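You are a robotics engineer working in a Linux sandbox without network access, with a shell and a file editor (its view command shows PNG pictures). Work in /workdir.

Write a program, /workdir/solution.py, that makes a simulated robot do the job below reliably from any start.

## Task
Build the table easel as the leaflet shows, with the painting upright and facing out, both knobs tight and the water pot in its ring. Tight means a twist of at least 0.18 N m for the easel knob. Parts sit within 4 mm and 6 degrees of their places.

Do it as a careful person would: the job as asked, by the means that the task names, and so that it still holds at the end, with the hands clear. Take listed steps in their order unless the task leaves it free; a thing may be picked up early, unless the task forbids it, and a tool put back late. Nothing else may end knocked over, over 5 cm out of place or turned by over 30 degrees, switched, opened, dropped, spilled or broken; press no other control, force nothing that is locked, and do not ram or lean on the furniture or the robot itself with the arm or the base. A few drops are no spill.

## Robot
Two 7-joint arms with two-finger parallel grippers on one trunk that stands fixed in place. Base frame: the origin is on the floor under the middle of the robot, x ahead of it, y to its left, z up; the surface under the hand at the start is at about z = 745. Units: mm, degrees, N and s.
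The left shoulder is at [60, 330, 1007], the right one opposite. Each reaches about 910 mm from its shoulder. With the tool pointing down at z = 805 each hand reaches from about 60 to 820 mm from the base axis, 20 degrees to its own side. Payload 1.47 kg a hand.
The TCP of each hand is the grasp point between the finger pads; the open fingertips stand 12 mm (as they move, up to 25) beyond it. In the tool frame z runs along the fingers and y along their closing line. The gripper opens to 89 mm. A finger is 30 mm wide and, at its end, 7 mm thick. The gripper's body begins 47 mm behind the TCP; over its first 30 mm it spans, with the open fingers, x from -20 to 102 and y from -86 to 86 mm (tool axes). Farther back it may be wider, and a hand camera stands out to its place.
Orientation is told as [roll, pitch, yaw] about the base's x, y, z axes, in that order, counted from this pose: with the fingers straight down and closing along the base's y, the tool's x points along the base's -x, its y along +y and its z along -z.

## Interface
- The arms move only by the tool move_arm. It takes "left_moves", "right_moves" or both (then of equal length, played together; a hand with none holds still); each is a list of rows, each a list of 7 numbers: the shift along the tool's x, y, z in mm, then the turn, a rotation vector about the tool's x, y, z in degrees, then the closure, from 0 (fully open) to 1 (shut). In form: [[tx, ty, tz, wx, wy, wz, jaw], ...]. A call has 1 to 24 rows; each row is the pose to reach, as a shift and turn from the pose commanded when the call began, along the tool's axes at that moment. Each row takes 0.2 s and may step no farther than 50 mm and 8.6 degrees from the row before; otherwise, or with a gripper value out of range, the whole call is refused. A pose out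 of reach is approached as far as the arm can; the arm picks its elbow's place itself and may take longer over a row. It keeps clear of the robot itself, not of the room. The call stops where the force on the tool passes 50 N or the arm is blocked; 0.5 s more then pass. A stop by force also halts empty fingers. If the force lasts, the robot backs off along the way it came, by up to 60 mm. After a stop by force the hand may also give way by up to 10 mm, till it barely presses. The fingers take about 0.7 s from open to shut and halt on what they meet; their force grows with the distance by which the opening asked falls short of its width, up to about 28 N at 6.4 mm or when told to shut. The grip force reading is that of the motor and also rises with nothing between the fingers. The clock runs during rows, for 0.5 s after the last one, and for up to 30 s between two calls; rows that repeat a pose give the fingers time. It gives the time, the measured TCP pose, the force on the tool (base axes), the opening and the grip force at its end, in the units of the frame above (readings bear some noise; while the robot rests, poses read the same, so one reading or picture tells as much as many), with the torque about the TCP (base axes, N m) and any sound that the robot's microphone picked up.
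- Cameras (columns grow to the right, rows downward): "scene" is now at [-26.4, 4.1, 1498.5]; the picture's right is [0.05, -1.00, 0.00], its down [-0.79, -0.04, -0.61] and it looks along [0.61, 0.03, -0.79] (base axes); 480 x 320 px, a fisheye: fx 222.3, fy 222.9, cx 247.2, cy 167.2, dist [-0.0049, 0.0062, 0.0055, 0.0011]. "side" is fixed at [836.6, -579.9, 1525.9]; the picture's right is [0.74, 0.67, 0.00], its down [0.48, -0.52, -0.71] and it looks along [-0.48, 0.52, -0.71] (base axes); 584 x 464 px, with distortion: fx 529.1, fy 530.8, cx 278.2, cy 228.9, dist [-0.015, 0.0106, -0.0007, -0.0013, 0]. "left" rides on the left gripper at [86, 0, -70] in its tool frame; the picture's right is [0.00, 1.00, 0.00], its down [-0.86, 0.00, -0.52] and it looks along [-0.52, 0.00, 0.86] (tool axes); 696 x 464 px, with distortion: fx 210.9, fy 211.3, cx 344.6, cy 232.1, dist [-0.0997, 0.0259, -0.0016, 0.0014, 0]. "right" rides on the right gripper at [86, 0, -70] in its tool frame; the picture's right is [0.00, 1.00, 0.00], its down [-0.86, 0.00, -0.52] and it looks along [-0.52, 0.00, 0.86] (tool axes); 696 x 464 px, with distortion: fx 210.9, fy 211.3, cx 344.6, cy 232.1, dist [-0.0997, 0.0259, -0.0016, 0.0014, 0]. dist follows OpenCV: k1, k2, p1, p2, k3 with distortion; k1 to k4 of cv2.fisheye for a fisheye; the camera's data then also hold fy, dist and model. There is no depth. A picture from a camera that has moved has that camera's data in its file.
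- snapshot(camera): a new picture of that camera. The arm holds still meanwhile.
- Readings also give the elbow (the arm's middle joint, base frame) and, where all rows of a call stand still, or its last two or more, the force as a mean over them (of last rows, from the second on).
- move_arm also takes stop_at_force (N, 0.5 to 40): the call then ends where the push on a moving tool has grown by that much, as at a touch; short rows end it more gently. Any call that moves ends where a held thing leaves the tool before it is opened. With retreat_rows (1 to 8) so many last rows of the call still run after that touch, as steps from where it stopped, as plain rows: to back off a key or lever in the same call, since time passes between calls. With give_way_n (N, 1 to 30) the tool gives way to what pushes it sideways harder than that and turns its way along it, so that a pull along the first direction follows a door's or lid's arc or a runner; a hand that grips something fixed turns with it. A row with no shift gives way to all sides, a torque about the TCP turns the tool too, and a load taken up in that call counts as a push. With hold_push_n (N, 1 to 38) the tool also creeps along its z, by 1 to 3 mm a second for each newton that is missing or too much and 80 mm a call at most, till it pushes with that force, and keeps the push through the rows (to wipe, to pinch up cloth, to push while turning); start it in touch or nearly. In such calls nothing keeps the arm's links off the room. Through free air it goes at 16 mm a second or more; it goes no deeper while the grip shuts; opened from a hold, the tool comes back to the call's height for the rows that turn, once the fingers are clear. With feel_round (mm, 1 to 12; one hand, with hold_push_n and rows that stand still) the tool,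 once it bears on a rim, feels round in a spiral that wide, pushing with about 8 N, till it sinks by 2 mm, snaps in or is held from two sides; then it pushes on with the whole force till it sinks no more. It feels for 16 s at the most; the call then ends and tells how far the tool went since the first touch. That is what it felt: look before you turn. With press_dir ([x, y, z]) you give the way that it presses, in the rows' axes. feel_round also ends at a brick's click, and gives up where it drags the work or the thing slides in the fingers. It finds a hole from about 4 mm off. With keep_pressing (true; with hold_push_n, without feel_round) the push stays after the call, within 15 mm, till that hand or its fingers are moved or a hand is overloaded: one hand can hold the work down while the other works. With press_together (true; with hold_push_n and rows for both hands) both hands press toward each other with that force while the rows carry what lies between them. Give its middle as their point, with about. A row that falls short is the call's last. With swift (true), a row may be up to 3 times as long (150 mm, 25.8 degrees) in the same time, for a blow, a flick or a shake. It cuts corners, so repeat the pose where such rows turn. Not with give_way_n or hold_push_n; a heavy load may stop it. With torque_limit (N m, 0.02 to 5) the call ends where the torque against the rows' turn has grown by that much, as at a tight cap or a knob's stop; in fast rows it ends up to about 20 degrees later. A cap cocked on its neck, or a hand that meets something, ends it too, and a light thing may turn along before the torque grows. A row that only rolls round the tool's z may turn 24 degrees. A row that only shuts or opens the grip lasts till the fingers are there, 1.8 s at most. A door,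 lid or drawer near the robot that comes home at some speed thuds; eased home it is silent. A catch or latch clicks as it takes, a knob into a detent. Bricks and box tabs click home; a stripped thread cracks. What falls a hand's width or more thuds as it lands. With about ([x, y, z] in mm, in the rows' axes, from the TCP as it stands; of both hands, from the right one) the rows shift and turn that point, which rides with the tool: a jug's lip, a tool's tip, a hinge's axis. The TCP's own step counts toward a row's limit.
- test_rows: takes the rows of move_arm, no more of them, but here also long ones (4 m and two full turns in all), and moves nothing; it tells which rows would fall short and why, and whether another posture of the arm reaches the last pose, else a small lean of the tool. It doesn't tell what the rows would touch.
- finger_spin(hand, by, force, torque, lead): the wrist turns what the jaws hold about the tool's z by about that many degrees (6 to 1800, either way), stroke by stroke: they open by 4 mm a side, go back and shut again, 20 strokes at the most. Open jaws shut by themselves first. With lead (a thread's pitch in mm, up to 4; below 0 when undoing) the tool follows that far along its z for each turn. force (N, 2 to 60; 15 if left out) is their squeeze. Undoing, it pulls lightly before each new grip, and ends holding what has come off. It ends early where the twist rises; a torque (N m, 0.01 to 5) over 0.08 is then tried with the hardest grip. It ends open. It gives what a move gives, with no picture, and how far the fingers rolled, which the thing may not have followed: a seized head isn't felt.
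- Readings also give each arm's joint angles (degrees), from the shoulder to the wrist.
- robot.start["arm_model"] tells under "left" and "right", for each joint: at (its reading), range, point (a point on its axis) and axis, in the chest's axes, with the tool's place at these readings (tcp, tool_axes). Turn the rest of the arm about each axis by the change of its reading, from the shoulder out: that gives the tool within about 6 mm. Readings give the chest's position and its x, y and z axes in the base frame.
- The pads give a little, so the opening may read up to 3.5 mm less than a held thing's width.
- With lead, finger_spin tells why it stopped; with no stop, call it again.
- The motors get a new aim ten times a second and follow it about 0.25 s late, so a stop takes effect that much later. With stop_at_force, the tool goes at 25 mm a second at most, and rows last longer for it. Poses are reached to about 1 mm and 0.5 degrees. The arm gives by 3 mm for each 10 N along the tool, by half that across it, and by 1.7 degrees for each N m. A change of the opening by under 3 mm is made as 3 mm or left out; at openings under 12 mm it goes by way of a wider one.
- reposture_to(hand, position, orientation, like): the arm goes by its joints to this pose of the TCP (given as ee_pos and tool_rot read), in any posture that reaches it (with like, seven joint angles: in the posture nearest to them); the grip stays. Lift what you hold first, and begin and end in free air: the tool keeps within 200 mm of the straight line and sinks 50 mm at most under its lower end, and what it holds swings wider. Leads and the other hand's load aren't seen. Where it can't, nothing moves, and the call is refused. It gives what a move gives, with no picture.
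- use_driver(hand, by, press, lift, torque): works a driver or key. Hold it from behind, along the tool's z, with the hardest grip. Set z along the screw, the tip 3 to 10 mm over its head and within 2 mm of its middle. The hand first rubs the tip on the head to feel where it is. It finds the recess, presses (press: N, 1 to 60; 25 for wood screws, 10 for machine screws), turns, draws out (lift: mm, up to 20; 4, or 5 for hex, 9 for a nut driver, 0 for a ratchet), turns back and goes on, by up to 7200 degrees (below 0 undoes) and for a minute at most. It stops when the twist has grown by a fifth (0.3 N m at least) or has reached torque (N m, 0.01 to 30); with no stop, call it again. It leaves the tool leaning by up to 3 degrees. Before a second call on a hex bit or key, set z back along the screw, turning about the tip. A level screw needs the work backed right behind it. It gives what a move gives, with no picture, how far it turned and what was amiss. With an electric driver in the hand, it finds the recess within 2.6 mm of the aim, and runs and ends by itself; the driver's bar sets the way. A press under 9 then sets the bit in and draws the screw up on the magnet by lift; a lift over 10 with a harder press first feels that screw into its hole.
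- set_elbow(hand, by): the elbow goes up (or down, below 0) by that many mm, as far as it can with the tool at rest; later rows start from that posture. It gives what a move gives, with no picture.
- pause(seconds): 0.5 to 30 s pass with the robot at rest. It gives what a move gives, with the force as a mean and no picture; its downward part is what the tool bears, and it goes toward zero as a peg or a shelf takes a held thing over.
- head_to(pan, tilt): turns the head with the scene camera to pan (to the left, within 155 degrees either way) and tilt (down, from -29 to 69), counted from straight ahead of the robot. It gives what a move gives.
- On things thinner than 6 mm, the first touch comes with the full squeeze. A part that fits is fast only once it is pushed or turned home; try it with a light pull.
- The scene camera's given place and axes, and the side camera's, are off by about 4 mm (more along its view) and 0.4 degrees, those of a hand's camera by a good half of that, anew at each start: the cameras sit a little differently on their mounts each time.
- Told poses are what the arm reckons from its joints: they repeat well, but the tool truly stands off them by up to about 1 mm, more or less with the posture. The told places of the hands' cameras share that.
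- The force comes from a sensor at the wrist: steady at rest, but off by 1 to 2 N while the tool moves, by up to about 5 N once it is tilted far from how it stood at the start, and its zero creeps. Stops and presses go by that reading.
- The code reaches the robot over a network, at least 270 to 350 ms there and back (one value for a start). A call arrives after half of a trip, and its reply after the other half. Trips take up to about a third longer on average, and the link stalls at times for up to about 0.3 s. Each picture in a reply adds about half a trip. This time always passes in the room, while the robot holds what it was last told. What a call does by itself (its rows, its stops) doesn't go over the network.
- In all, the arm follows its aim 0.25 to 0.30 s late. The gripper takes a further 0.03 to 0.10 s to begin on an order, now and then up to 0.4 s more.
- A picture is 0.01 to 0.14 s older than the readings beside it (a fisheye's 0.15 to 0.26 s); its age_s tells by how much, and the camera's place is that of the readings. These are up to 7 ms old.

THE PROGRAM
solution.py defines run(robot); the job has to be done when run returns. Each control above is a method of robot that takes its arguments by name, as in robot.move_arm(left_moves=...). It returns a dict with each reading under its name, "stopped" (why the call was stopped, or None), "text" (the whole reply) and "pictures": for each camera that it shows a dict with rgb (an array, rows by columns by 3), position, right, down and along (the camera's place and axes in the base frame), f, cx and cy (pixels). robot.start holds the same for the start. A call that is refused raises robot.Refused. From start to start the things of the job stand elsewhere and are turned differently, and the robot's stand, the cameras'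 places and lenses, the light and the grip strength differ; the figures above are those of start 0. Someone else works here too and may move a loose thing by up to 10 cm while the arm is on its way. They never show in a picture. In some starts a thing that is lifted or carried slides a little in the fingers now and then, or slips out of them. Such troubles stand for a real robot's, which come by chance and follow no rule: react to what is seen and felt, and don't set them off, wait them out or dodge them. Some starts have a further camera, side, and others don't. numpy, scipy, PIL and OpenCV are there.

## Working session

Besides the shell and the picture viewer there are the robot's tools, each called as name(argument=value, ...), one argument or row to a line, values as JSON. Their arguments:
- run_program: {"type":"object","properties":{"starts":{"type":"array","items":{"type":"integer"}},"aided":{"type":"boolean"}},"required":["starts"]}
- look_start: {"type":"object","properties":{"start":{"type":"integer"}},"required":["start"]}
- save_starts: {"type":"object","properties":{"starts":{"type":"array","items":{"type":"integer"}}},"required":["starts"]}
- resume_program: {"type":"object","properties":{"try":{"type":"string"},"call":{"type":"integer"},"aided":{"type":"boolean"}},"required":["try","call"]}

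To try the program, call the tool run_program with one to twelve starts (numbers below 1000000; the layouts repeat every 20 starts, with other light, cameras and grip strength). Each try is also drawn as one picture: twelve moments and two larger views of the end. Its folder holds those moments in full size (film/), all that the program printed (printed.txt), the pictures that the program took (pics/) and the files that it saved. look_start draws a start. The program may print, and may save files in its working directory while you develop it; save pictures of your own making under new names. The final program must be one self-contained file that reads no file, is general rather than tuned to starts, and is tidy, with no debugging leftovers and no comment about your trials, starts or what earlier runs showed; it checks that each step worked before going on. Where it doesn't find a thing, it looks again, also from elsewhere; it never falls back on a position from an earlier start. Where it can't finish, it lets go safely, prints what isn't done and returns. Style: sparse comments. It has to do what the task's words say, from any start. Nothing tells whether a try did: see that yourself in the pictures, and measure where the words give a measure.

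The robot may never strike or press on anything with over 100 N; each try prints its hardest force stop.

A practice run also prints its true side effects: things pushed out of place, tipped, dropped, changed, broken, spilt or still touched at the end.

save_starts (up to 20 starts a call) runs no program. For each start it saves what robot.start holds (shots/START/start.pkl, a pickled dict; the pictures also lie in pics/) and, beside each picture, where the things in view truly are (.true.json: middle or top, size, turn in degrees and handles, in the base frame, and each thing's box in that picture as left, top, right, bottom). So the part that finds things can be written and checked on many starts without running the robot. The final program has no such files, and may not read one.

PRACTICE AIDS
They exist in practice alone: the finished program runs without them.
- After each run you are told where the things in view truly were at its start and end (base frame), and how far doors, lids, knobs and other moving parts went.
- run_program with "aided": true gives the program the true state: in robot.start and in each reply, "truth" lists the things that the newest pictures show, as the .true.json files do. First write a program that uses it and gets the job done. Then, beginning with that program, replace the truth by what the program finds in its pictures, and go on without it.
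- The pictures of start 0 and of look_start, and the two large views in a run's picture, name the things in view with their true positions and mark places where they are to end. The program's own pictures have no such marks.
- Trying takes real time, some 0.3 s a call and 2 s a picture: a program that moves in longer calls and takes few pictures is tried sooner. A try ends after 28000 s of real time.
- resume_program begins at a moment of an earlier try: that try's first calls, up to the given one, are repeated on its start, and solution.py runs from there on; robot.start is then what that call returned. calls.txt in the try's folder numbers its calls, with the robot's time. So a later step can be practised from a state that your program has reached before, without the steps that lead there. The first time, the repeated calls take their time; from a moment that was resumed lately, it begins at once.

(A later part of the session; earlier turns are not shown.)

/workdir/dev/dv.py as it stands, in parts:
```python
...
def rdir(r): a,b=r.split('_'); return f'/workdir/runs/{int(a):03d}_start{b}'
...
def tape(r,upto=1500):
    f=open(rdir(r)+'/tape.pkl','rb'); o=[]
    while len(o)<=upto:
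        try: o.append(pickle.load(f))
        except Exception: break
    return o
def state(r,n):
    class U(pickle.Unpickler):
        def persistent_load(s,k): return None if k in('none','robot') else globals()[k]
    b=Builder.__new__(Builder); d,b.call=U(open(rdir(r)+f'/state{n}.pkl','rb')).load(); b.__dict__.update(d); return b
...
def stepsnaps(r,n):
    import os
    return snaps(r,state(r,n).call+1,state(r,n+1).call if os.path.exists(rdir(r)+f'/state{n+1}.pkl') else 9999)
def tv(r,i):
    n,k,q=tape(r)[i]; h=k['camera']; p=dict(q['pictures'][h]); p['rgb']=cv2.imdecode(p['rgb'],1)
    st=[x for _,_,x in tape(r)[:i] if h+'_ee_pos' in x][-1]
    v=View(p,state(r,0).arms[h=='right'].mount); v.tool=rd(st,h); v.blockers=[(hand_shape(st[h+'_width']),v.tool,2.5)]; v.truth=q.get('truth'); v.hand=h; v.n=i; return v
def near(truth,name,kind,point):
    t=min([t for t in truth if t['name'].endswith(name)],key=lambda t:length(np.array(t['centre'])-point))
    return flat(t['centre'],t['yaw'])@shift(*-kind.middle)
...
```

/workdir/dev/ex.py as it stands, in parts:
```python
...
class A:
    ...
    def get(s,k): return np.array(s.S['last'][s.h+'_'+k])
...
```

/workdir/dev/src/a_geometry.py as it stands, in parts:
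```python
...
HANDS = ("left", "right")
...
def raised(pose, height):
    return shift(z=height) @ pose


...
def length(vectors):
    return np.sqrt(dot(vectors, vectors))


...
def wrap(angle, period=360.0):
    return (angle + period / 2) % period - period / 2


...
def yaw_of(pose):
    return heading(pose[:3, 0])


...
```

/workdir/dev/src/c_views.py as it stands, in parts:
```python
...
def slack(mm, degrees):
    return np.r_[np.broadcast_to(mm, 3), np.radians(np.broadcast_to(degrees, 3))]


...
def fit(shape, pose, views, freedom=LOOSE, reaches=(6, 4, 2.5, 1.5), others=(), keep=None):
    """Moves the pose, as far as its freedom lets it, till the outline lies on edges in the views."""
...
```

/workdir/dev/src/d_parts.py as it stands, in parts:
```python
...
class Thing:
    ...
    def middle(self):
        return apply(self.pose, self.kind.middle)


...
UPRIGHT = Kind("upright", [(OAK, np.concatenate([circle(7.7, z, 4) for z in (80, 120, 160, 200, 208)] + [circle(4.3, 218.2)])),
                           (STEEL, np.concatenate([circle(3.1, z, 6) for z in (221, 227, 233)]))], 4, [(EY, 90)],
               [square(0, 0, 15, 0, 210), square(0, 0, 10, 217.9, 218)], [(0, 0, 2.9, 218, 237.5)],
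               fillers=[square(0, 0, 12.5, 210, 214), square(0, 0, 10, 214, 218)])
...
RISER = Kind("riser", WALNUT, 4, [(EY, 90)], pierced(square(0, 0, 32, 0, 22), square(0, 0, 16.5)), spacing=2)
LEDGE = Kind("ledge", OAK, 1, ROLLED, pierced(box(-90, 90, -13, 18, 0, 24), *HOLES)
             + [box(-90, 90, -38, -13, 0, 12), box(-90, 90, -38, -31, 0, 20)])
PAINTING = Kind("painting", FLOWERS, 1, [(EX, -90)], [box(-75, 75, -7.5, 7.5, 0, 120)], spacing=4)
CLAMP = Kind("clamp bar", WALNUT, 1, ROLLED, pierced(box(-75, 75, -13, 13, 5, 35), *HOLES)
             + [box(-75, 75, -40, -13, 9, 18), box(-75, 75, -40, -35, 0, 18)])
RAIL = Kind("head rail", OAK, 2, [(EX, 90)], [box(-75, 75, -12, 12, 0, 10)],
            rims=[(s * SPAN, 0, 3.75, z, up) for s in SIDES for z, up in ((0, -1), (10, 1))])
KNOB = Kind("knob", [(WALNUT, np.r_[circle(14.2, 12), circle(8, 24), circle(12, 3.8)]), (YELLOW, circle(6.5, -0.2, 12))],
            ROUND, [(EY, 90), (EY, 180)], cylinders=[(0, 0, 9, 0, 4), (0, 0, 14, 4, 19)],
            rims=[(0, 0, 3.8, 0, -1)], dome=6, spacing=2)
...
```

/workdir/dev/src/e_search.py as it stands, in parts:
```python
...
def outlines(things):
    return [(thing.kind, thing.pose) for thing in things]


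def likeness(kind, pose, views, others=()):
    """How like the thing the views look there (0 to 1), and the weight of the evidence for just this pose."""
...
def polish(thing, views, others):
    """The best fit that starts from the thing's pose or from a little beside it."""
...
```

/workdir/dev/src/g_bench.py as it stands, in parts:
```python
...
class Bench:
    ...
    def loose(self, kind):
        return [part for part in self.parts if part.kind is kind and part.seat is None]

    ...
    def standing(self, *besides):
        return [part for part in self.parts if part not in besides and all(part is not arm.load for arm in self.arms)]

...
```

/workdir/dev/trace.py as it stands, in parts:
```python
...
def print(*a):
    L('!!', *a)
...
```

```bash
cd /workdir; cat dev/src/i_steps.py dev/trace.py; cat lg; cat dev/ed.py
```

```text
# ---------------------------------------------------------------- the leaflet's steps

class Step:
    """A part's seat on the base and its way there. It may slide down the last of the way by itself."""

    def __init__(self, kind, place, method, *corners, slide=0.0):
        self.kind, self.seat, self.method, self.slide = kind, shift(*place), method, slide
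        corners = np.array((corners or ((0, 0, STUD_TIP + 20 - place[2]),)) + ((0, 0, 0),), float)
        self.way = np.concatenate([np.linspace(a, b, int(length(b - a) / 12) + 2) for a, b in zip(corners, corners[1:])])
        self.over_studs = corners[0, 2] + place[2] > STUD_TIP


class Builder(Handler):
    def steps(self):
        uprights = [upright.middle for upright in self.loose(UPRIGHT)]
        sides = sorted(SIDES, key=lambda s: -sum(length(apply(self.base.pose, s * SPAN * EX) - p) for p in uprights))
        return ([Step(UPRIGHT, (s * SPAN, SOCKET_Y, 6), self.stand_in_socket, (0, 0, 45)) for s in sides]
                + [Step(RISER, (s * SPAN, SOCKET_Y, 28), self.thread, slide=175) for s in sides]
                + [Step(LEDGE, (0, SOCKET_Y, 50), self.thread, slide=150),
                   Step(PAINTING, (0, SOCKET_Y - 22, 62), self.stand_in_groove, (0, -45, 30), (0, 0, 22)),
                   Step(CLAMP, (0, SOCKET_Y, 173), self.thread),
                   Step(RAIL, (0, SOCKET_Y, 222), self.thread)]
                + [Step(KNOB, (s * SPAN, SOCKET_Y, 232), self.screw_on) for s in sides]
                + [Step(POT, (0, RING_Y, 6), self.set_in_ring, (0, 0, 45))])

    def do(self, step):
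        for tries_left in range(7, -1, -1):
            try:
                if self.attempt(step):
                    return
            except Mishap as mishap:
                if not tries_left:
                    raise
                print(f"Once more, as {mishap}.")
        raise Mishap(f"the {step.kind.name} could not be taken as needed")

    def attempt(self, step):
        if not any(arm.load for arm in self.arms):
            if not self.loose(step.kind) or not all(part.merit for part in self.loose(step.kind) + self.loose(BASE)):
                self.take_stock(Chart(self.overview(), *AREA, TABLE), list(KIT)[1:])
            if not self.loose(step.kind):
                raise Mishap(f"no {step.kind.name} is to be seen")
            home = (self.base.pose @ step.seat)[:3, 3]
            self.fetch(min(self.loose(step.kind), key=lambda part: length(part.middle - home)), step)
        return any([self.deliver(arm, step) for arm in self.arms if arm.load])

    def deliver(self, arm, step):
        part, width = arm.load, arm.read("width")
        costs, heights = self.place_costs(arm, part, Grasp(inverse(arm.hold), width, width, 0), step)
        if costs.min() >= 100:
            self.lay_ready(arm)
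            return False
        seat, height = step.seat @ part.kind.alike[costs.argmin()], heights[costs.argmin()]
        ready = self.base.pose @ shift(*step.way[0]) @ seat @ inverse(arm.hold)
        views = []
        if step.over_studs:
            offsets = (-40, 55), (-40, -55), (20, 60), (20, -60), (-90, 50), (-90, -50), (70, 60), (70, -60)
            views = self.look_from(arm, [ready @ shift(*offset) for offset in offsets], 2)
        self.travel(arm, ready)
        views.append(arm.look())
        if not self.check_base(arm, views[-1:]):
            raise Mishap("the base has moved")
        if step.over_studs:
            self.check_studs(views)
        home = self.base.pose @ seat
        try:
            step.method(arm, raised(home, height))
        except Mishap:
            arm.go(placed(arm.aim, [*arm.aim[:2, 3], ready[2, 3]]), step=15)
            raise
        self.let_go(arm, width + 12, placed(arm.aim, [*arm.aim[:2, 3], ready[2, 3] + 30 * (not step.over_studs)]))
        part.seat = seat
        self.move_base(self.base.pose)
        view = arm.look()
        return True

    @staticmethod
    def enter(arm, mouth, depth, scatter):
        """Lowers the load through a narrow mouth; where it bears on the rim, lifts it and tries beside."""
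        for offset in np.r_[np.zeros((1, 3)), circle(scatter, 0, 4), circle(1.6 * scatter, 0)[1::2]]:
            arm.put(raised(mouth @ shift(*offset), 6), raised(mouth @ shift(*offset), 3))
            if arm.feel(raised(mouth @ shift(*offset), -depth)) < 2:
                return
            arm.go(raised(arm.aim, 5))
        raise Mishap(f"the {arm.load.kind.name} does not go in")

    @staticmethod
    def press_home(arm, home, force=4.0):
        if (arm.pose @ arm.hold - home)[2, 3] > 10:
            arm.feel(raised(home, 5), 6, 5)
        if arm.feel(raised(home, -4), force) > 7.5:
            raise Mishap(f"the {arm.load.kind.name} sticks above its seat")

    def stand_in_socket(self, arm, home):
        """Dips a corner of the foot into the socket, draws it into the socket's corner and rights the upright."""
        mouth = raised(home, 22)

        def leaning(corner, lean, out, up):
            outward = mouth[:3, :3] @ unit(corner)
            return shift(*out * outward + up * EZ) @ about(apply(mouth, corner), turn(np.cross(EZ, outward), lean)) @ mouth

        corners = circle(10.6, 0)[1::2]
        tools = [leaning(corner, 9, 0, 0) @ inverse(arm.hold) for corner in corners]
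        corner = corners[self.awkwardness(arm, tools, hand_balls(15)).argmin()]
        at = functools.partial(leaning, corner)
        for _ in range(3):
            arm.put(at(9, -3.5, 10), at(9, -3.5, 3))
            arm.feel(at(9, -3.5, -4), 2)
            up = apply(arm.aim @ arm.hold, corner)[2] - mouth[2, 3]
            arm.put(at(9, 0, up), *[at(lean, 2.5, up) for lean in (9, 6, 3, 1, 0)])
            if arm.feel(at(0, 1, -7), 3) < 2:
                return self.press_home(arm, home)
            arm.go(raised(arm.aim, 8))
        raise Mishap("the upright does not go into its socket")

    def over_tips(self, kind, home):
        """The pose in which the part's holes meet the tips of the studs, as they lean."""
        tips = np.array([apply(inverse(home) @ upright.pose, [0, 0, 237.5]) for upright in self.built_in(UPRIGHT)])
        if kind.radius < SPAN:
            return home @ shift(*tips[length(tips).argmin()])
        return home @ flat(tips.mean(0) - 5 * (kind is CLAMP) * EZ, wrap(heading(tips[1] - tips[0]), 180))

    def thread(self, arm, home):
        kind = arm.load.kind
        self.enter(arm, self.over_tips(kind, home), 6, 1.2 if kind is RAIL else 3)
        if kind in (CLAMP, RAIL):
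            self.press_home(arm, home)
        elif arm.feel(home, 6, 5) > 4:
            raise Mishap(f"the {kind.name} sticks on the upright")

    def stand_in_groove(self, arm, home):
        arm.put(raised(home, 22), step=12)
        self.enter(arm, raised(home, 13), 9, 1.5)
        self.press_home(arm, home)

    def set_in_ring(self, arm, home):
        self.enter(arm, raised(home, 14), 7, 1.3)
        self.press_home(arm, home, 3)

    def screw_on(self, arm, home):
        mouth = self.over_tips(KNOB, home)
        self.enter(arm, mouth, 4.5, 1.2)
        arm.feel(raised(mouth, -9))
        foot = (arm.pose @ arm.hold)[:3, 3]
        start = flat(foot, arm.bearing(foot) + 260) @ GRASPS[KNOB][0].pose
        turned = 0.0
        while turned < 3600:
            arm.grip(42)
            arm.spin(np.clip(turn_vector(inverse(arm.aim) @ start)[2], -170, 170), 22)
            arm.go(start @ shift(z=min(turned / 360, 5)))
            arm.grip(0)
            rest = arm.read("moment")[2]
            stopped = arm.spin(155, 22 if turned < 1400 else 7, 1.0, torque_limit=0.1)
            turned += turn_vector(inverse(start) @ arm.aim)[2]
            if stopped:
                for _ in range(8):
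                    arm.spin(4, 1.5)
                    if arm.read("moment")[2] - rest > 0.23:
                        return
        raise Mishap("the knob does not get tight")


def run(robot):
    cv2.setNumThreads(1)
    builder = Builder(robot)
    builder.survey()
    for step in builder.steps():
        builder.do(step)
    for arm in builder.arms:
        builder.park(arm)


# ======== dev harness
import pickle, time, os, traceback, builtins
np.set_printoptions(suppress=True, linewidth=220, precision=1)
_T0 = time.time(); _LOG = None; _N = [0, 0.0]
def L(*a):
    global _LOG
    if _LOG is None: _LOG = open(globals().get('LOGFILE', 'log.txt'), 'w')
    builtins.print(f'[{_N[0]} {_N[1]:.0f}s]', *a, file=_LOG, flush=True)
def print(*a):
    L('!!', *a)
def P(T): return '%s y%.1f t%.1f' % (T[:3, 3], yaw_of(T), tilt_of(T))
def D(a, b):
    d = inverse(a) @ b; return '%s%s' % (d[:3, 3], turn_vector(d))
NAMES = {'base': 'base', 'upright': 'upright', 'riser': 'block', 'ledge': 'ledge', 'painting': 'painting', 'clamp bar': 'bar', 'head rail': 'rail', 'knob': 'knob', 'water pot': 'pot', 'board': 'board'}
_TRUTH = []
def TR(t):
    c = [u for u in _TRUTH if u['name'].endswith(NAMES[t.kind.name])]
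    if not c: return ''
    u = min(c, key=lambda u: length(t.middle - u['centre']))
    return 'TRUE d%s y%s t%s' % (t.middle - u['centre'], u['yaw'], u['tilt'])
def TH(t): return '%s %s y%.1f t%.1f m%.2f %s' % (t.kind.name, t.middle, yaw_of(t.pose), tilt_of(t.pose), t.merit, TR(t))
class Spy:
    def __init__(s, robot):
        s.r, s.start, s.Refused = robot, robot.start, robot.Refused
        s.f = open(globals().get('TAPE', 'tape.pkl'), 'wb'); s.keep('start', {}, robot.start)
    def keep(s, name, kw, r):
        q = dict(r); q['pictures'] = {k: {**p, 'rgb': cv2.imencode('.png', p['rgb'])[1]} for k, p in (r.get('pictures') or {}).items() if k in HANDS}
        pickle.dump((name, kw, q), s.f); s.f.flush()
    def __getattr__(s, name):
        def call(**kw):
            _N[0] += 1
            if _N[1] > globals().get('MAXT', 1500) or time.time() - _T0 > globals().get('MAXR', 3000): builtins.print('GUARD'); raise KeyboardInterrupt
            r = getattr(s.r, name)(**kw); _N[1] = r.get('t', _N[1]); s.keep(name, kw, r)
            if r.get('truth') and name == 'snapshot': _TRUTH[:] = r['truth']
            if name not in ('snapshot', 'test_rows'):
                h = kw.get('hand') or ('left' if 'left_moves' in kw else 'right'); rows = kw.get(h + '_moves', ())
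                st = r['stopped'] or ''
                L('  ', h[0], name[:4], len(rows), {k[:6]: v for k, v in kw.items() if 'moves' not in k} or '', np.array(r[h + '_ee_pos']), np.array(r[h + '_tool_rot']), 'F', np.array(r[h + '_wrist_force']), 'Mz', r[h + '_moment'][2], 'w', r[h + '_width'], 'J', np.array(r[h + '_joint angles'][4:]).astype(int), 'TOUCH' if 'as much as was asked' in st else st[:200])
            return r
        return call
def spy(cls, name, before=None, after=None):
    f = getattr(cls, name)
    def g(*a, **k):
        b = before(*a, **k) if before else None
        try: r = f(*a, **k)
        except Mishap:
            if name == 'locate': after(None, b, *a, **k)
            raise
        if after: after(r, b, *a, **k)
        return r
    setattr(cls, name, g)
def _look(v, b, arm):
    if arm.load:
        bl = v.blockers; v.blockers = bl[:1]; m = likeness(arm.load.kind, arm.load.pose, [v]); v.blockers = bl
        L('LOOK held', D(b, arm.hold), 'm%.2f' % m[0], TH(arm.load))
spy(Arm, 'look', lambda arm: arm.hold, _look)
spy(Bench, 'take_stock', None, lambda r, b, s, *a: [L('STOCK', TH(t)) for t in s.parts + s.boards if t.seat is None])
spy(Bench, 'calibrate', None, lambda r, b, s, arm: L('CALIB', arm.hand, D(np.eye(4), arm.mount[0]), TH(s.base)))
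spy(Bench, 'locate', lambda s, arm, t, *a: t.middle, lambda r, b, s, arm, t, *a: L('LOCATE', t.middle - b, TH(t)))
spy(Bench, 'check_base', lambda s, *a: s.base.pose, lambda r, b, s, arm, views: L('BASE', r, D(b, s.base.pose), '%.2f %d' % agreement(BASE, s.base.pose, views, outlines(s.standing(s.base))), TR(s.base)))
spy(Bench, 'check_studs', None, lambda r, b, s, views: L('STUDS', *[apply(u.seat, [0, 0, 237.5])[:2] for u in s.built_in(UPRIGHT)], *['%.2f %d' % agreement(UPRIGHT, u.pose, views, outlines(s.standing(u)), lambda p: p[:, 2] > 195) for u in s.built_in(UPRIGHT)]))
spy(Handler, 'plan', None, lambda r, b, s, t, step: L('PLAN %.1f' % r[0], r[1].hand, 'g%.1f' % r[2].cost, lean_and_yaw(t.pose @ r[3] @ r[2].pose), r[4]))
KINDS = {k: v for k, v in globals().items() if isinstance(v, Kind)}
class _Pk(pickle.Pickler):
    def persistent_id(s, o):
        if isinstance(o, Spy): return 'robot'
        if isinstance(o, Kind): return [k for k, v in KINDS.items() if v is o][0]
        if isinstance(o, View): return 'none'
        if isinstance(o, type) and o in (Arm, Thing, Obstacle, Step): return o.__name__
_STEP = [0]
def _do(s, step):
    L('=== STEP', _STEP[0], step.kind.name, step.seat[:3, 3], 'cpu %.0f' % time.process_time())
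    with open(f'state{_STEP[0]}.pkl', 'wb') as f: _Pk(f).dump((s.__dict__, _N[0]))
    _STEP[0] += 1
    if _STEP[0] > globals().get('STOP', 99): raise KeyboardInterrupt
spy(Builder, 'do', _do, lambda r, b, s, step: L('DONE', *[TH(t) for t in s.built_in(step.kind)]))
def restore(robot, f):
    class U(pickle.Unpickler):
        def persistent_load(s, k): return robot if k == 'robot' else None if k == 'none' else globals()[k]
    b = Builder.__new__(Builder); d, _N[0] = U(open(f, 'rb')).load(); b.__dict__.update(d); return b
_run = run
def run(robot):
    robot = Spy(robot); cv2.setNumThreads(1)
    try:
        if 'RESUME' in globals():
            b = restore(robot, f'/workdir/runs/{RESUME[0]}/state{RESUME[1]}.pkl'); _STEP[0] = RESUME[1]
            for step in b.steps():
                if not any(distance(p.seat, step.seat) < 8 for p in b.built_in(step.kind)): b.do(step)
            for arm in b.arms: b.park(arm)
        else: _run(robot)
    except KeyboardInterrupt: pass
    except Exception as e:
        L(traceback.format_exc()); builtins.print('EXC', repr(e)[:150])
    L('END cpu %.0f' % time.process_time()); builtins.print('steps', _STEP[0])
#!/usr/bin/env python3
# lg RUN from to [m]  : compact log between calls; m = leave out plain moves
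import sys,re,glob
r,s=sys.argv[1].split('_'); a,b=int(sys.argv[2]),int(sys.argv[3]); o=sys.argv[4] if len(sys.argv)>4 else ''
for l in open(f'/workdir/runs/{int(r):03d}_start{s}/log.txt'):
    m=re.match(r'\[(\d+) \d+s\]\s*(.*)',l)
    if not m: continue
    n,t=int(m[1]),m[2]
    if n>b: break
    if n<a or ('m' in o and ' move ' in t and ('{' not in t or 'M' in o)): continue
    t=re.sub(r'\[\s+','[',t); t=re.sub(r'\s+\]',']',t); t=re.sub(r'\s+',' ',t); t=re.sub(r'\.0?(?=[ \]])','',t)
    t=t.replace(' move','').replace("{'stop_a': ",'{').replace("{'torque': ",'{T').replace('-0 ','0 ')
    if 'j' not in o: t=re.sub(r' J \[.*?\]','',t)
    if 'f' not in o: t=re.sub(r' F \[.*?\] Mz \S+','',t)
    print(n,t[:190])
def ed(f,*pairs):
    f='/workdir/dev/'+(f if '.' in f else __import__('glob').glob(f'/workdir/dev/src/{f}_*.py')[0][13:]); s=open(f).read()
    for a,b in zip(pairs[::2],pairs[1::2]):
        if isinstance(a,tuple):
            i=s.index(a[0]); j=s.index(a[1],i+1) if a[1] else len(s); s=s[:i]+b+s[j:]
        else:
            assert s.count(a)==1,(s.count(a),a); s=s.replace(a,b)
    open(f,'w').write(s)
```

```bash
cd /workdir; cat dev/dv.py; ./lg 15_8 150 200 f | head -70
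```

```text
import glob,sys,pickle,time
sys.path.insert(0,'/workdir/dev')
from viz import load,save,grid,rect,loadpic
for _f in sorted(glob.glob('/workdir/dev/src/*.py')): exec(compile(open(_f).read(),_f,'exec'))
np.set_printoptions(suppress=True,linewidth=200,precision=2)
def draw(view,items,s=3,pad=25,found=True,others=(),gamma=1):
    px=np.concatenate([view.project(apply(p,sh.points)) for sh,p in items])
    lo=np.maximum(px.min(0)-pad,0).astype(int); hi=np.minimum(px.max(0)+pad,view.rgb.shape[1::-1]).astype(int)
    if (hi-lo<5).any(): return np.zeros((10,10,3),np.uint8)
    if s>20: s=s/max(hi-lo)
    im=cv2.resize(view.rgb[lo[1]:hi[1],lo[0]:hi[0]],None,fx=s,fy=s,interpolation=cv2.INTER_CUBIC)
    im=(255*(im/255.)**gamma).astype(np.uint8)
    f=lambda q: tuple(np.round(((q-lo+.5)*s-.5)*16).astype(int))
    for sh,p in items:
        e=Edges(view,sh,p,2.5,others)
        for q,m,st in zip(view.project(apply(p,e.points)),e.found,e.strength):
            if found and st>.3: cv2.line(im,f(q),f(m),(255,0,0),1,cv2.LINE_AA,4)
            cv2.circle(im,f(q),12,(0,255,0) if st>.3 else (0,120,255),-1,cv2.LINE_AA,4)
    return im
def lines(shape,vp,reach=3,minw=6):
    """per model edge: least-squares offset from (view,pose) pairs"""
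    G={}
    for v,P in vp:
        e=Edges(v,shape,P,reach); miss,w,g=e.misses(P); g=g@P[:3,:3]
        for p,m,gg,st,wt in zip(e.points,miss,g,e.strength,e.weights):
            i=np.argmin(length(shape.points-p))
            if length(shape.points[i]-p)>1e-6: continue
            t=shape.tangents[i]; ax=np.argmax(abs(t))
            if abs(t[ax])<.99999: continue
            G.setdefault((ax,*[round(float(p[k]),1) if k!=ax else None for k in range(3)]),[]).append((*gg,m,st*wt))
    for k,r in sorted(G.items(),key=lambda a:str(a[0])):
        r=np.array(r); w=r[:,4].copy()
        if w.sum()<minw: continue
        for _ in range(8):
            A=r[:,:3]; d=np.linalg.solve(A.T@(w[:,None]*A)+np.eye(3)*.05,A.T@(w*r[:,3])); res=r[:,3]-A@d; w=r[:,4]/(1+(res/.4)**2)
        print('xyz'[k[0]],[None if a is None else a for a in k[1:]],'->',[None if a is None else round(float(a+b),1) for a,b in zip(k[1:],d)],'n',int(w.sum()),'res',round(float(np.median(abs(res))),2))
if 'hand_shape' not in globals(): exec(open('/workdir/dev/ex.py').read().split('import pickle')[0])
def rd(st,h):
    T=np.eye(4); T[:3,:3]=Rotation.from_euler('xyz',st[h+'_tool_rot'],degrees=True).as_matrix(); return placed(T@DOWN,st[h+'_ee_pos'])
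def lv(f,mount=None,h=None):
    p=load(f); h=h or p['hand']; v=View(p,mount or [p.get('mount',np.eye(4))]); v.hand=h; st=p['state']; v.tool=rd(st,h); v.state=st; v.truth=p.get('truth'); v.aim=p.get('aim')
    v.blockers=[(hand_shape(st[h+'_width']),v.tool,2.5)]; return v
def tpose(truth,name,shape,i=0):
    t=sorted([t for t in truth if t['name']==name],key=lambda t:t['centre'][1])[i]
    return flat(t['centre'],t['yaw'])@shift(*-shape.middle)
cv2.setNumThreads(1)
def rdir(r): a,b=r.split('_'); return f'/workdir/runs/{int(a):03d}_start{b}'
@functools.cache
def tape(r,upto=1500):
    f=open(rdir(r)+'/tape.pkl','rb'); o=[]
    while len(o)<=upto:
        try: o.append(pickle.load(f))
        except Exception: break
    return o
def state(r,n):
    class U(pickle.Unpickler):
        def persistent_load(s,k): return None if k in('none','robot') else globals()[k]
    b=Builder.__new__(Builder); d,b.call=U(open(rdir(r)+f'/state{n}.pkl','rb')).load(); b.__dict__.update(d); return b
def snaps(r,a,b): return [i for i,(n,k,q) in enumerate(tape(r)) if n=='snapshot' and a<=i<=b]
def stepsnaps(r,n):
    import os
    return snaps(r,state(r,n).call+1,state(r,n+1).call if os.path.exists(rdir(r)+f'/state{n+1}.pkl') else 9999)
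def tv(r,i):
    n,k,q=tape(r)[i]; h=k['camera']; p=dict(q['pictures'][h]); p['rgb']=cv2.imdecode(p['rgb'],1)
    st=[x for _,_,x in tape(r)[:i] if h+'_ee_pos' in x][-1]
    v=View(p,state(r,0).arms[h=='right'].mount); v.tool=rd(st,h); v.blockers=[(hand_shape(st[h+'_width']),v.tool,2.5)]; v.truth=q.get('truth'); v.hand=h; v.n=i; return v
def near(truth,name,kind,point):
    t=min([t for t in truth if t['name'].endswith(name)],key=lambda t:length(np.array(t['centre'])-point))
    return flat(t['centre'],t['yaw'])@shift(*-kind.middle)
def crop(v,point,r=30,s=4):
    c=v.project(np.array(point,float)); M=np.array([[s,0,-(c[0]-r)*s],[0,s,-(c[1]-r)*s]]); return cv2.warpAffine(v.rgb,M,(int(2*r*s),int(2*r*s)),flags=cv2.INTER_CUBIC)
150 l 2 [394.4 -74.1 1035.6] [-0.6 -0.3 103.5] F [-0.3 0.1 -1.2] Mz -0.01 w 56 
151 LOOK held [0.5 -0.3 -0.1][0.1 0.1 0.2] m0.66 ledge [393.7 -74.1 1021.9] y103.4 t0.4 m0.72 TRUE d[-0.3 -0.1 0.9] y104 t1
151 BASE True [-0.4 0.2 -0][0 0 -0.4] 0.71 7 TRUE d[0.3 -0.9 1.5] y103 t0
151 STUDS [56.1 14] [-53.8 15.3] 0.52 21 0.59 54
152 l 2 [395 -72.8 1018] [-0.1 -0.5 102.3] F [-0.5 0.3 -1.9] Mz 0 w 56 
153 l 7 {2.5} [395.1 -73 1009.1] [-0.1 -0.6 102.3] F [-0.4 0.1 -1.4] Mz 0.01 w 56 
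154 l 14 {6} [395.4 -73.3 940.2] [0 -0.6 102.8] F [-0.5 0.1 -1.4] Mz 0.01 w 56 
155 l 1 [395.7 -73.8 940.9] [-0.1 -0.5 102.8] F [-0.5 0.1 0] Mz 0.01 w 68.4 
156 l 5 [396.2 -73.7 1035.2] [-0.1 -0.5 102.8] F [-0.2 0 -0.2] Mz 0 w 68.4 
157 DONE ledge [395.4 -73.8 808.5] y103 t0 m0.72 TRUE d[0.4 0.2 1.5] y103 t0
157 === STEP 5 painting [0 -8 62] cpu 20
157 PLAN 1.8 right g0 [0 0.2 0 -89.8] True
158 l 18 [250.1 530.9 1060.1] [0.3 -0.1 179.9] F [-0.3 0 -0.4] Mz 0.01 w 68.4 
159 r 14 [621.2 -310.3 979.5] [-0.1 0.1 -89.7] F [0.2 0.6 0.2] Mz -0.01 w 88.7 
161 r 4 [520.1 -340 976.9] [0.2 0.1 -89.9] F [0.5 0.8 -0.3] Mz 0 w 88.7 
162 LOCATE [-0.5 -0.9 -2.2] painting [570.1 -310.6 811] y-89.9 t0.5 m0.39 TRUE d[0.1 -0.6 -2] y-90 t0
162 PLAN 1.8 right g0 [-0.1 -0.5 0 -89.9] True
163 r 4 [569.3 -310.1 926.4] [0.6 -0.1 -90] F [0.2 0.5 -0.4] Mz -0.01 w 40.9 
165 r 1 [569.3 -310.4 916.3] [0.6 -0.1 -89.9] F [-0.1 0.6 -0.1] Mz -0.01 w 40.9 
166 r 12 {5} [570.4 -310.8 861.2] [0.6 -0.1 -89.9] F [0.2 0.8 -0.3] Mz 0 w 40.9 
167 r 1 [570.1 -310.8 861.1] [0.5 -0.1 -89.9] F [-0.4 0.6 0.1] Mz -0.02 w 12.8 
168 r 4 [570.1 -310.7 906.7] [0.6 -0.1 -89.9] F [0.2 0.8 -1.6] Mz -0.01 w 12.8 
169 LOOK held [2.6 -0.1 -9][0 -0.3 -0.1] m0.31 painting [570.7 -313 847.3] y-90 t0.7 m0.39 TRUE d[-0.3 -3 -10.7] y-90 t0
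170 r 24 [468.8 -95.4 956.7] [-0.1 0.5 117.2] F [-0.1 0.8 -1.2] Mz 0 w 12.8 
171 r 2 [451.6 -63 957] [0 0.6 103.2] F [0 0.1 -1] Mz 0 w 12.8 
172 LOOK held [-1.3 0 -5.5][0 -0.1 0] m0.20 painting [451.5 -62.8 892.1] y103.2 t0.2 m0.39 TRUE d[-0.5 1.2 -11.9] y103 t0
172 BASE True [-1.3 -1.8 -0][0 0 0.6] 0.60 57 TRUE d[2.3 -1.8 1.5] y103 t0
173 r 4 [409.8 -72.3 954.8] [0 0.5 103.2] F [0.2 0.7 -1.1] Mz -0.01 w 12.8 
174 r 2 [410 -72.5 948.4] [0 0.5 103.2] F [-0.1 0.7 -1] Mz -0.01 w 12.8 
175 r 9 {2.5} [409.7 -71.9 936.7] [0 0.5 103.2] F [0.1 0.7 -0.8] Mz 0 w 12.8 
176 r 6 {4.0} [410 -71.8 928.7] [0 0.4 103.2] F [0.1 0.5 0] Mz -0.01 w 12.8 
177 r 1 [409.9 -71.9 928.8] [0 0.4 103.2] F [0.1 0.6 0.1] Mz -0.01 w 25.2 
178 r 3 [409.9 -71.9 987.1] [-0.1 0.4 103.1] F [0.1 0.4 -0.7] Mz -0.01 w 25.2 
179 DONE painting [409 -72 868.5] y103.5 t0 m0.39 TRUE d[4 2 -5.5] y103 t5
179 === STEP 6 clamp bar [0 14 173] cpu 23
179 PLAN 0 right g0 [-0.1 0.2 0 90.2] True
180 r 10 [430.3 -310.6 935.6] [-0.1 -0.1 90] F [0.2 0.4 -0.2] Mz 0 w 25.2 
182 r 4 [530.6 -279.9 936.4] [-0.2 0 90.1] F [0.2 0.3 -0.3] Mz -0.01 w 25.2 
183 LOCATE [0 0.4 0.4] clamp bar [480.6 -310.4 772] y-89.8 t0.3 m0.82 TRUE d[-0.4 -0.4 -1] y-90 t0
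183 PLAN 0 right g0 [-0.3 0.2 0 90.2] True
184 r 4 [494.3 -309.7 864] [-0.2 -0.1 90.1] F [-0.2 0.4 -0.1] Mz 0 w 46.1 
186 r 1 [493.5 -309.6 854.1] [0 0.5 90.1] F [0.6 0.5 -0.2] Mz -0.01 w 46.1 
187 r 11 {5} [493.6 -309.7 798.8] [0 0.5 90.1] F [0.2 0.7 0] Mz -0.01 w 46.1 
188 r 1 [494.5 -309.7 800.1] [0 0.4 90.2] F [-0.1 2.1 2.6] Mz -0.01 w 26.1 
189 r 4 [493.9 -310.2 843.6] [0.2 0.4 90.2] F [0 0.5 -1.6] Mz -0.01 w 26.1 
190 LOOK held [0 -0.5 0.6][-0.2 0.3 -0.1] m0.68 clamp bar [479.9 -310.9 816.3] y-89.9 t0.4 m0.82 TRUE d[-0.1 0.1 -0.7] y-90 t0
191 r 24 [457 -133 1024.3] [-0.2 0.1 -104] F [0.2 0.5 -1.3] Mz -0.01 w 26.1 
192 r 4 [451.2 -102.5 1054.2] [-0.2 0.2 -76.5] F [0.2 0.5 -1.4] Mz -0.01 w 26.1 
193 LOOK held [-1.9 0.7 -0.8][-0.5 -0.3 0.3] m0.71 clamp bar [464.1 -100.8 1026.1] y103.7 t0.4 m0.82 TRUE d[0.1 -0.8 -1.9] y103 t0
194 r 4 [343.5 -130 1054.4] [-0.2 0.2 -76.6] F [0 0.6 -1.4] Mz -0.01 w 26.1 
195 LOOK held [0.9 -0.5 0.2][0 0.2 -0.2] m0.71 clamp bar [356.7 -127.2 1026.5] y103.4 t0.4 m0.82 TRUE d[-0.3 -1.2 -1.5] y103 t0
196 r 2 [387.5 -77.4 1054.3] [-0.2 0.2 -76.6] F [0.2 0.7 -1.5] Mz -0.01 w 26.1 
197 LOOK held [-0.2 0 -0][0 -0.2 0.2] m0.71 clamp bar [400.8 -74.9 1026.4] y103.5 t0.4 m0.82 TRUE d[-0.2 -0.9 -1.6] y103 t0
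197 BASE True [1.9 1.3 -0][0 0 0.1] 0.76 25 TRUE d[0.6 -0.3 1.5] y103 t0
197 STUDS [54.5 16.8] [-54.4 15.4] 0.45 72 0.59 43
198 r 2 [384.1 -75.5 1033.3] [-0.6 0.3 -75.8] F [0.2 0.6 -1.2] Mz -0.01 w 26.1 
199 r 7 {2.5} [384.1 -75 1024] [-0.6 0.3 -75.8] F [0.3 0.4 -1.2] Mz -0.01 w 26.1 
200 r 11 {6} [386.3 -74.6 970.6] [-0.5 0.3 -76.3] F [0.1 0.4 0.8] Mz -0.01 w 26.1 
```

```bash
cd /workdir; ls runs/015_start1 runs/015_start1/film; du -sh runs; df -h . | tail -1
```

```text
runs/015_start1:
calls.txt
film
film.png
log.txt
pics
printed.txt
solution.py
state0.pkl
state1.pkl
state2.pkl
state3.pkl
state4.pkl
state5.pkl
state6.pkl
state7.pkl
state8.pkl
state9.pkl
tape.pkl

runs/015_start1/film:
00_0s.png
01_40s.png
02_82s.png
03_115s.png
04_166s.png
05_241s.png
06_340s.png
07_475s.png
08_655s.png
09_764s.png
10_894s.png
11_1017s.png
983M	runs
/dev/vda        252G  2.4G   79G   3% /
```

```bash
cd /workdir; grep -n "STEP" runs/015_start8/log.txt | cut -c1-70; ./lg 15_8 228 275 f | cut -c1-150
```

```text
45:[42 91s] === STEP 0 upright [-55.  14.   6.] cpu 10
69:[64 135s] === STEP 1 upright [55. 14.  6.] cpu 12
93:[86 175s] === STEP 2 riser [-55.  14.  28.] cpu 14
119:[109 214s] === STEP 3 riser [55. 14. 28.] cpu 16
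145:[132 253s] === STEP 4 ledge [ 0. 14. 50.] cpu 19
173:[157 302s] === STEP 5 painting [ 0. -8. 62.] cpu 20
197:[179 345s] === STEP 6 clamp bar [  0.  14. 173.] cpu 23
225:[204 387s] === STEP 7 head rail [  0.  14. 222.] cpu 24
255:[231 440s] === STEP 8 knob [-55.  14. 232.] cpu 26
228 l 7 {4.0} [387.3 -75 995.4] [0.3 -0.1 103.8] F [-0.1 0.2 -0.1] Mz -0.01 w 24.1 TOUCH
229 l 1 [386.4 -74.9 995.2] [0.3 -0.1 103.8] F [-0.3 0.2 0] Mz 0 w 36 
230 l 3 [387.1 -75 1038] [0.3 -0.1 103.8] F [-0.4 -0.1 -0.3] Mz -0.01 w 36 
231 DONE head rail [385.9 -75.5 973.5] y103.2 t0 m0.69 TRUE d[-1.1 0.5 1.5] y104 t0
231 === STEP 8 knob [-55 14 232] cpu 26
231 PLAN 1.7 right g0 [-0.1 1.6 0 180] True
232 l 18 [249.3 530.7 1061.8] [0 0 -179.8] F [-0.5 0 0.1] Mz -0.02 w 36 
233 r 6 [290.9 -388.5 920.6] [0 -0.1 -179.9] F [0 0.7 0.3] Mz -0.01 w 38.3 
235 r 4 [260.2 -288.8 920.9] [0 -0.1 -179.9] F [-0.2 0.8 -0.3] Mz 0 w 38.3 
236 LOCATE [-0.4 0.4 -0.7] knob [290.8 -338.9 755.9] y151.1 t3.4 m0.82 TRUE d[-0.2 -0.9 -1.1] y11 t0
236 PLAN 1.3 right g0 [-0.7 3.4 0 -178.8] True
237 r 4 [294.9 -337.8 838.4] [0.5 -3.7 -178.6] F [0.2 0.9 -0.2] Mz 0 w 48.4 
239 r 1 [295.4 -337.4 829] [1 -4 -178.7] F [-0.1 0.6 0] Mz 0 w 48.4 
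240 r 12 {5} [291.7 -338.6 774.7] [1 -4 -178.6] F [0 0.9 0.2] Mz 0.01 w 48.4 
241 r 1 [292 -338.7 774.7] [1 -3.9 -178.6] F [-0.6 0.4 2.5] Mz 0.01 w 27.5 
242 r 4 [291.6 -338.8 819.7] [1 -4 -178.6] F [0.1 0.9 -0.2] Mz -0.01 w 27.5 
243 LOOK held [1.3 0.4 -0.6][-0.1 0.7 0] m0.73 knob [288.8 -339.6 800.7] y-178.6 t3.4 m0.82 TRUE d[-2.2 -0.6 -2.3] y11 t0
244 r 12 [336.4 -104.8 1042.3] [0.3 -0.9 103.1] F [-0.1 0.9 -0.2] Mz -0.01 w 27.5 
245 LOOK held [0.4 -0.1 -1.1][0 0.7 -0] m0.84 knob [335.5 -102.6 1022.1] y103.1 t0.6 m0.82 TRUE d[-0.5 1.4 -2.9] y-67 t3
246 r 4 [443.8 -78.8 1042.2] [0 -0.7 103.3] F [0 1 -0.4] Mz -0.01 w 27.5 
247 LOOK held [-0.6 0 0.3][0 0.2 0] m0.85 knob [443.2 -77.2 1022.3] y103.3 t0.9 m0.82 TRUE d[-0.8 1.8 -2.7] y-67 t3
248 r 2 [399 -130.4 1041.7] [0 -0.7 103.2] F [-0.1 0.8 0] Mz -0.01 w 27.5 
249 LOOK held [-0.1 -0.1 -0.1][0 0.3 -0] m0.81 knob [398.5 -128.8 1021.7] y103.2 t1.1 m0.82 TRUE d[-0.5 1.2 -2.3] y-69 t3
249 BASE True [-0.5 0.6 -0][0 0 0.4] 0.71 143 TRUE d[0.1 -1 1.5] y103 t0
249 STUDS [53.9 13.8] [-54.6 13.5] 0.44 12 0.40 37
250 r 2 [399.2 -130.6 1025.2] [0 -1.8 103.7] F [0 1 -0.3] Mz -0.01 w 27.5 
251 r 6 {2.5} [399.4 -130.9 1018.7] [0 -1.8 103.8] F [-0.2 0.7 1] Mz -0.01 w 27.5 
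252 r 4 {2.5} [399.7 -130.7 1018.7] [0.1 -1.8 103.8] F [-0.2 1 0.6] Mz -0.01 w 27.5 TOUCH
253 r 1 [399.8 -130.7 1018.7] [0.1 -1.8 103.8] F [0 1 0] Mz -0.01 w 41.5 
254 r 9 [399.2 -130.9 1018] [1.2 1.2 -31.6] F [-0.2 0.7 -0.2] Mz 0 w 41.5 
255 r 5 [399.5 -131.4 1018.7] [1.2 1.2 -31.6] F [0 0.9 -0.1] Mz 0 w 41.5 
256 r 1 [399.5 -131.4 1018.7] [1.2 1.2 -31.6] F [0.1 0.8 -0.1] Mz -0.01 w 0 
257 r 9 {T0.1} [399.3 -131.3 1017.6] [1.2 1.2 -31.6] F [0.2 0.7 -0.4] Mz 0 w 0 
258 r 4 [399.3 -131.3 1017.6] [1.2 1.2 -32.1] F [-0.1 0.9 -0.1] Mz -0.01 w 0 
259 r 4 [399.3 -131.3 1017.7] [1.2 1.2 -32.1] F [0 0.7 0] Mz -0.01 w 0 
260 r 4 [399.3 -131.3 1017.7] [1.2 1.2 -32.1] F [-0.1 0.8 0] Mz -0.01 w 0 
261 r 4 [399.3 -131.3 1017.7] [1.2 1.2 -32.1] F [0 0.9 -0.1] Mz -0.02 w 0 
262 r 4 [399.3 -131.3 1017.7] [1.2 1.2 -32.1] F [-0.1 0.8 -0.1] Mz -0.01 w 0 
263 r 4 [399.3 -131.3 1017.7] [1.2 1.2 -32.1] F [-0.1 0.8 0] Mz -0.01 w 0 
264 r 4 [399.3 -131.3 1017.7] [1.2 1.2 -32.1] F [0 0.9 -0.1] Mz -0.01 w 0 
265 r 4 [399.3 -131.3 1017.7] [1.2 1.2 -32.1] F [0 0.8 0.2] Mz -0.01 w 0 
266 r 1 [399.3 -131.3 1017.7] [1.2 1.2 -32.1] F [-0.1 0.8 0] Mz -0.01 w 41.5 
267 r 3 [399.3 -131.3 1017.7] [1.2 1.2 -32.1] F [-0.1 0.8 0] Mz -0.01 w 41.5 
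268 r 5 [399.3 -131.3 1017.7] [1.2 1.2 -32.1] F [0 0.8 -0.1] Mz -0.01 w 41.5 
269 r 1 [399.3 -131.3 1017.7] [1.2 1.2 -32.1] F [0 0.7 0] Mz -0.01 w 0 
270 r 9 {T0.1} [399.4 -131.3 1016.7] [1.2 1.2 -32.1] F [0 0.7 -0.1] Mz -0.01 w 0 
271 r 4 [399.4 -131.3 1016.7] [1.2 1.2 -32.1] F [-0.1 0.7 -0.2] Mz -0.01 w 0 
272 r 4 [399.4 -131.3 1016.7] [1.2 1.2 -32.1] F [-0.2 0.6 -0.1] Mz -0.01 w 0 
273 r 4 [399.4 -131.3 1016.7] [1.2 1.2 -32.1] F [-0.1 0.7 -0.1] Mz -0.01 w 0 
274 r 4 [399.4 -131.3 1016.7] [1.2 1.2 -32.1] F [0 0.7 -0.1] Mz -0.01 w 0 
275 r 4 [399.4 -131.3 1016.7] [1.2 1.2 -32.1] F [-0.1 0.7 -0.2] Mz -0.01 w 0 
```

```bash
cd /workdir
cd dev; cat > t9.py <<'E'
from dv import *
NM=['upright']*2+['block']*2+['ledge','painting','bar','rail','knob','knob']; KD=[UPRIGHT]*2+[RISER]*2+[LEDGE,PAINTING,CLAMP,RAIL,KNOB,KNOB]
import os
for r in ('15_1','15_3','15_8','15_16'):
    print(r,'grip',[max(q.get(h+'_grip_force',0) for _,_,q in tape(r,250)) for h in HANDS])
    for n in range(2):
        if not os.path.exists(rdir(r)+f'/state{n}.pkl'): continue
        b=state(r,n); s=stepsnaps(r,n); vs=[tv(r,i) for i in s[:2]]; h=tv(r,s[2])
        t=min(b.loose(UPRIGHT),key=lambda t:length(t.middle[:2]-h.tool[:2,3])); oth=outlines(b.standing(t)); T=near(vs[0].truth,'upright',UPRIGHT,t.middle)
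        print(' z',T[2,3],'survey',(t.pose-T)[:3,3],'%.0f'%wrap(yaw_of(t.pose)-yaw_of(T),90),end=' | ')
        for dz in (-16,-8,0,8,16):
            p=fit(UPRIGHT,raised(T,dz),vs,slack(5,6),(4,2.5,1.5),oth); m,e=likeness(UPRIGHT,p,vs,oth); print('%.0f:%.2f/%.0f'%((p-T)[2,3],m,e),end=' ')
        for k in range(3):
            t=polish(t,vs,oth); print('>%.0f,%.0f'%((t.pose-T)[2,3],wrap(yaw_of(t.pose)-yaw_of(T),90)),end=' ')
        print()
E
python3 t9.py
```

```text
15_1 grip [21.6, 21.3]
 z 753.25 survey [  0.82   1.51 -10.55] 0 | -15:0.38/69 -13:0.39/75 -0:0.57/127 6:0.46/95 17:0.42/82 >-2,-0 >-0,-0 >-0,-0 
 z 753.25 survey [ 0.94  1.47 -0.21] -0 | -16:0.37/65 -12:0.41/77 -1:0.61/131 6:0.47/98 16:0.39/78 >-1,0 >-1,0 >-1,0 
15_3 grip [28.8, 28.2]
 z 753.25 survey [ 0.47 -5.26  0.19] 4 | -16:0.32/52 -10:0.36/64 -0:0.48/99 8:0.39/76 19:0.34/60 >-0,-0 >-0,-0 >-0,-0 
 z 753.25 survey [-0.53  0.87 -0.45] 26 | -14:0.36/54 -7:0.38/62 -0:0.49/84 5:0.40/69 16:0.30/42 >-0,0 >-0,1 >-1,1 
15_8 grip [28.6, 28.3]
 z 753.25 survey [  6.06 -10.05   8.54] 34 | -18:0.35/49 -7:0.39/60 1:0.50/83 4:0.45/74 18:0.31/43 >13,36 >14,4 >13,-14 
 z 753.25 survey [ 1.04  0.96 -0.25] 0 | -15:0.36/61 -7:0.42/82 1:0.60/128 7:0.46/97 17:0.37/70 >1,-0 >1,-0 >1,-0 
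15_16 grip [28.6, 0.2]
 z 753.25 survey [-0.16  4.69  7.57] -44 | -14:0.32/43 -8:0.34/49 -1:0.43/69 5:0.35/53 17:0.28/35 >9,-6 >2,-0 >-1,-0 
```

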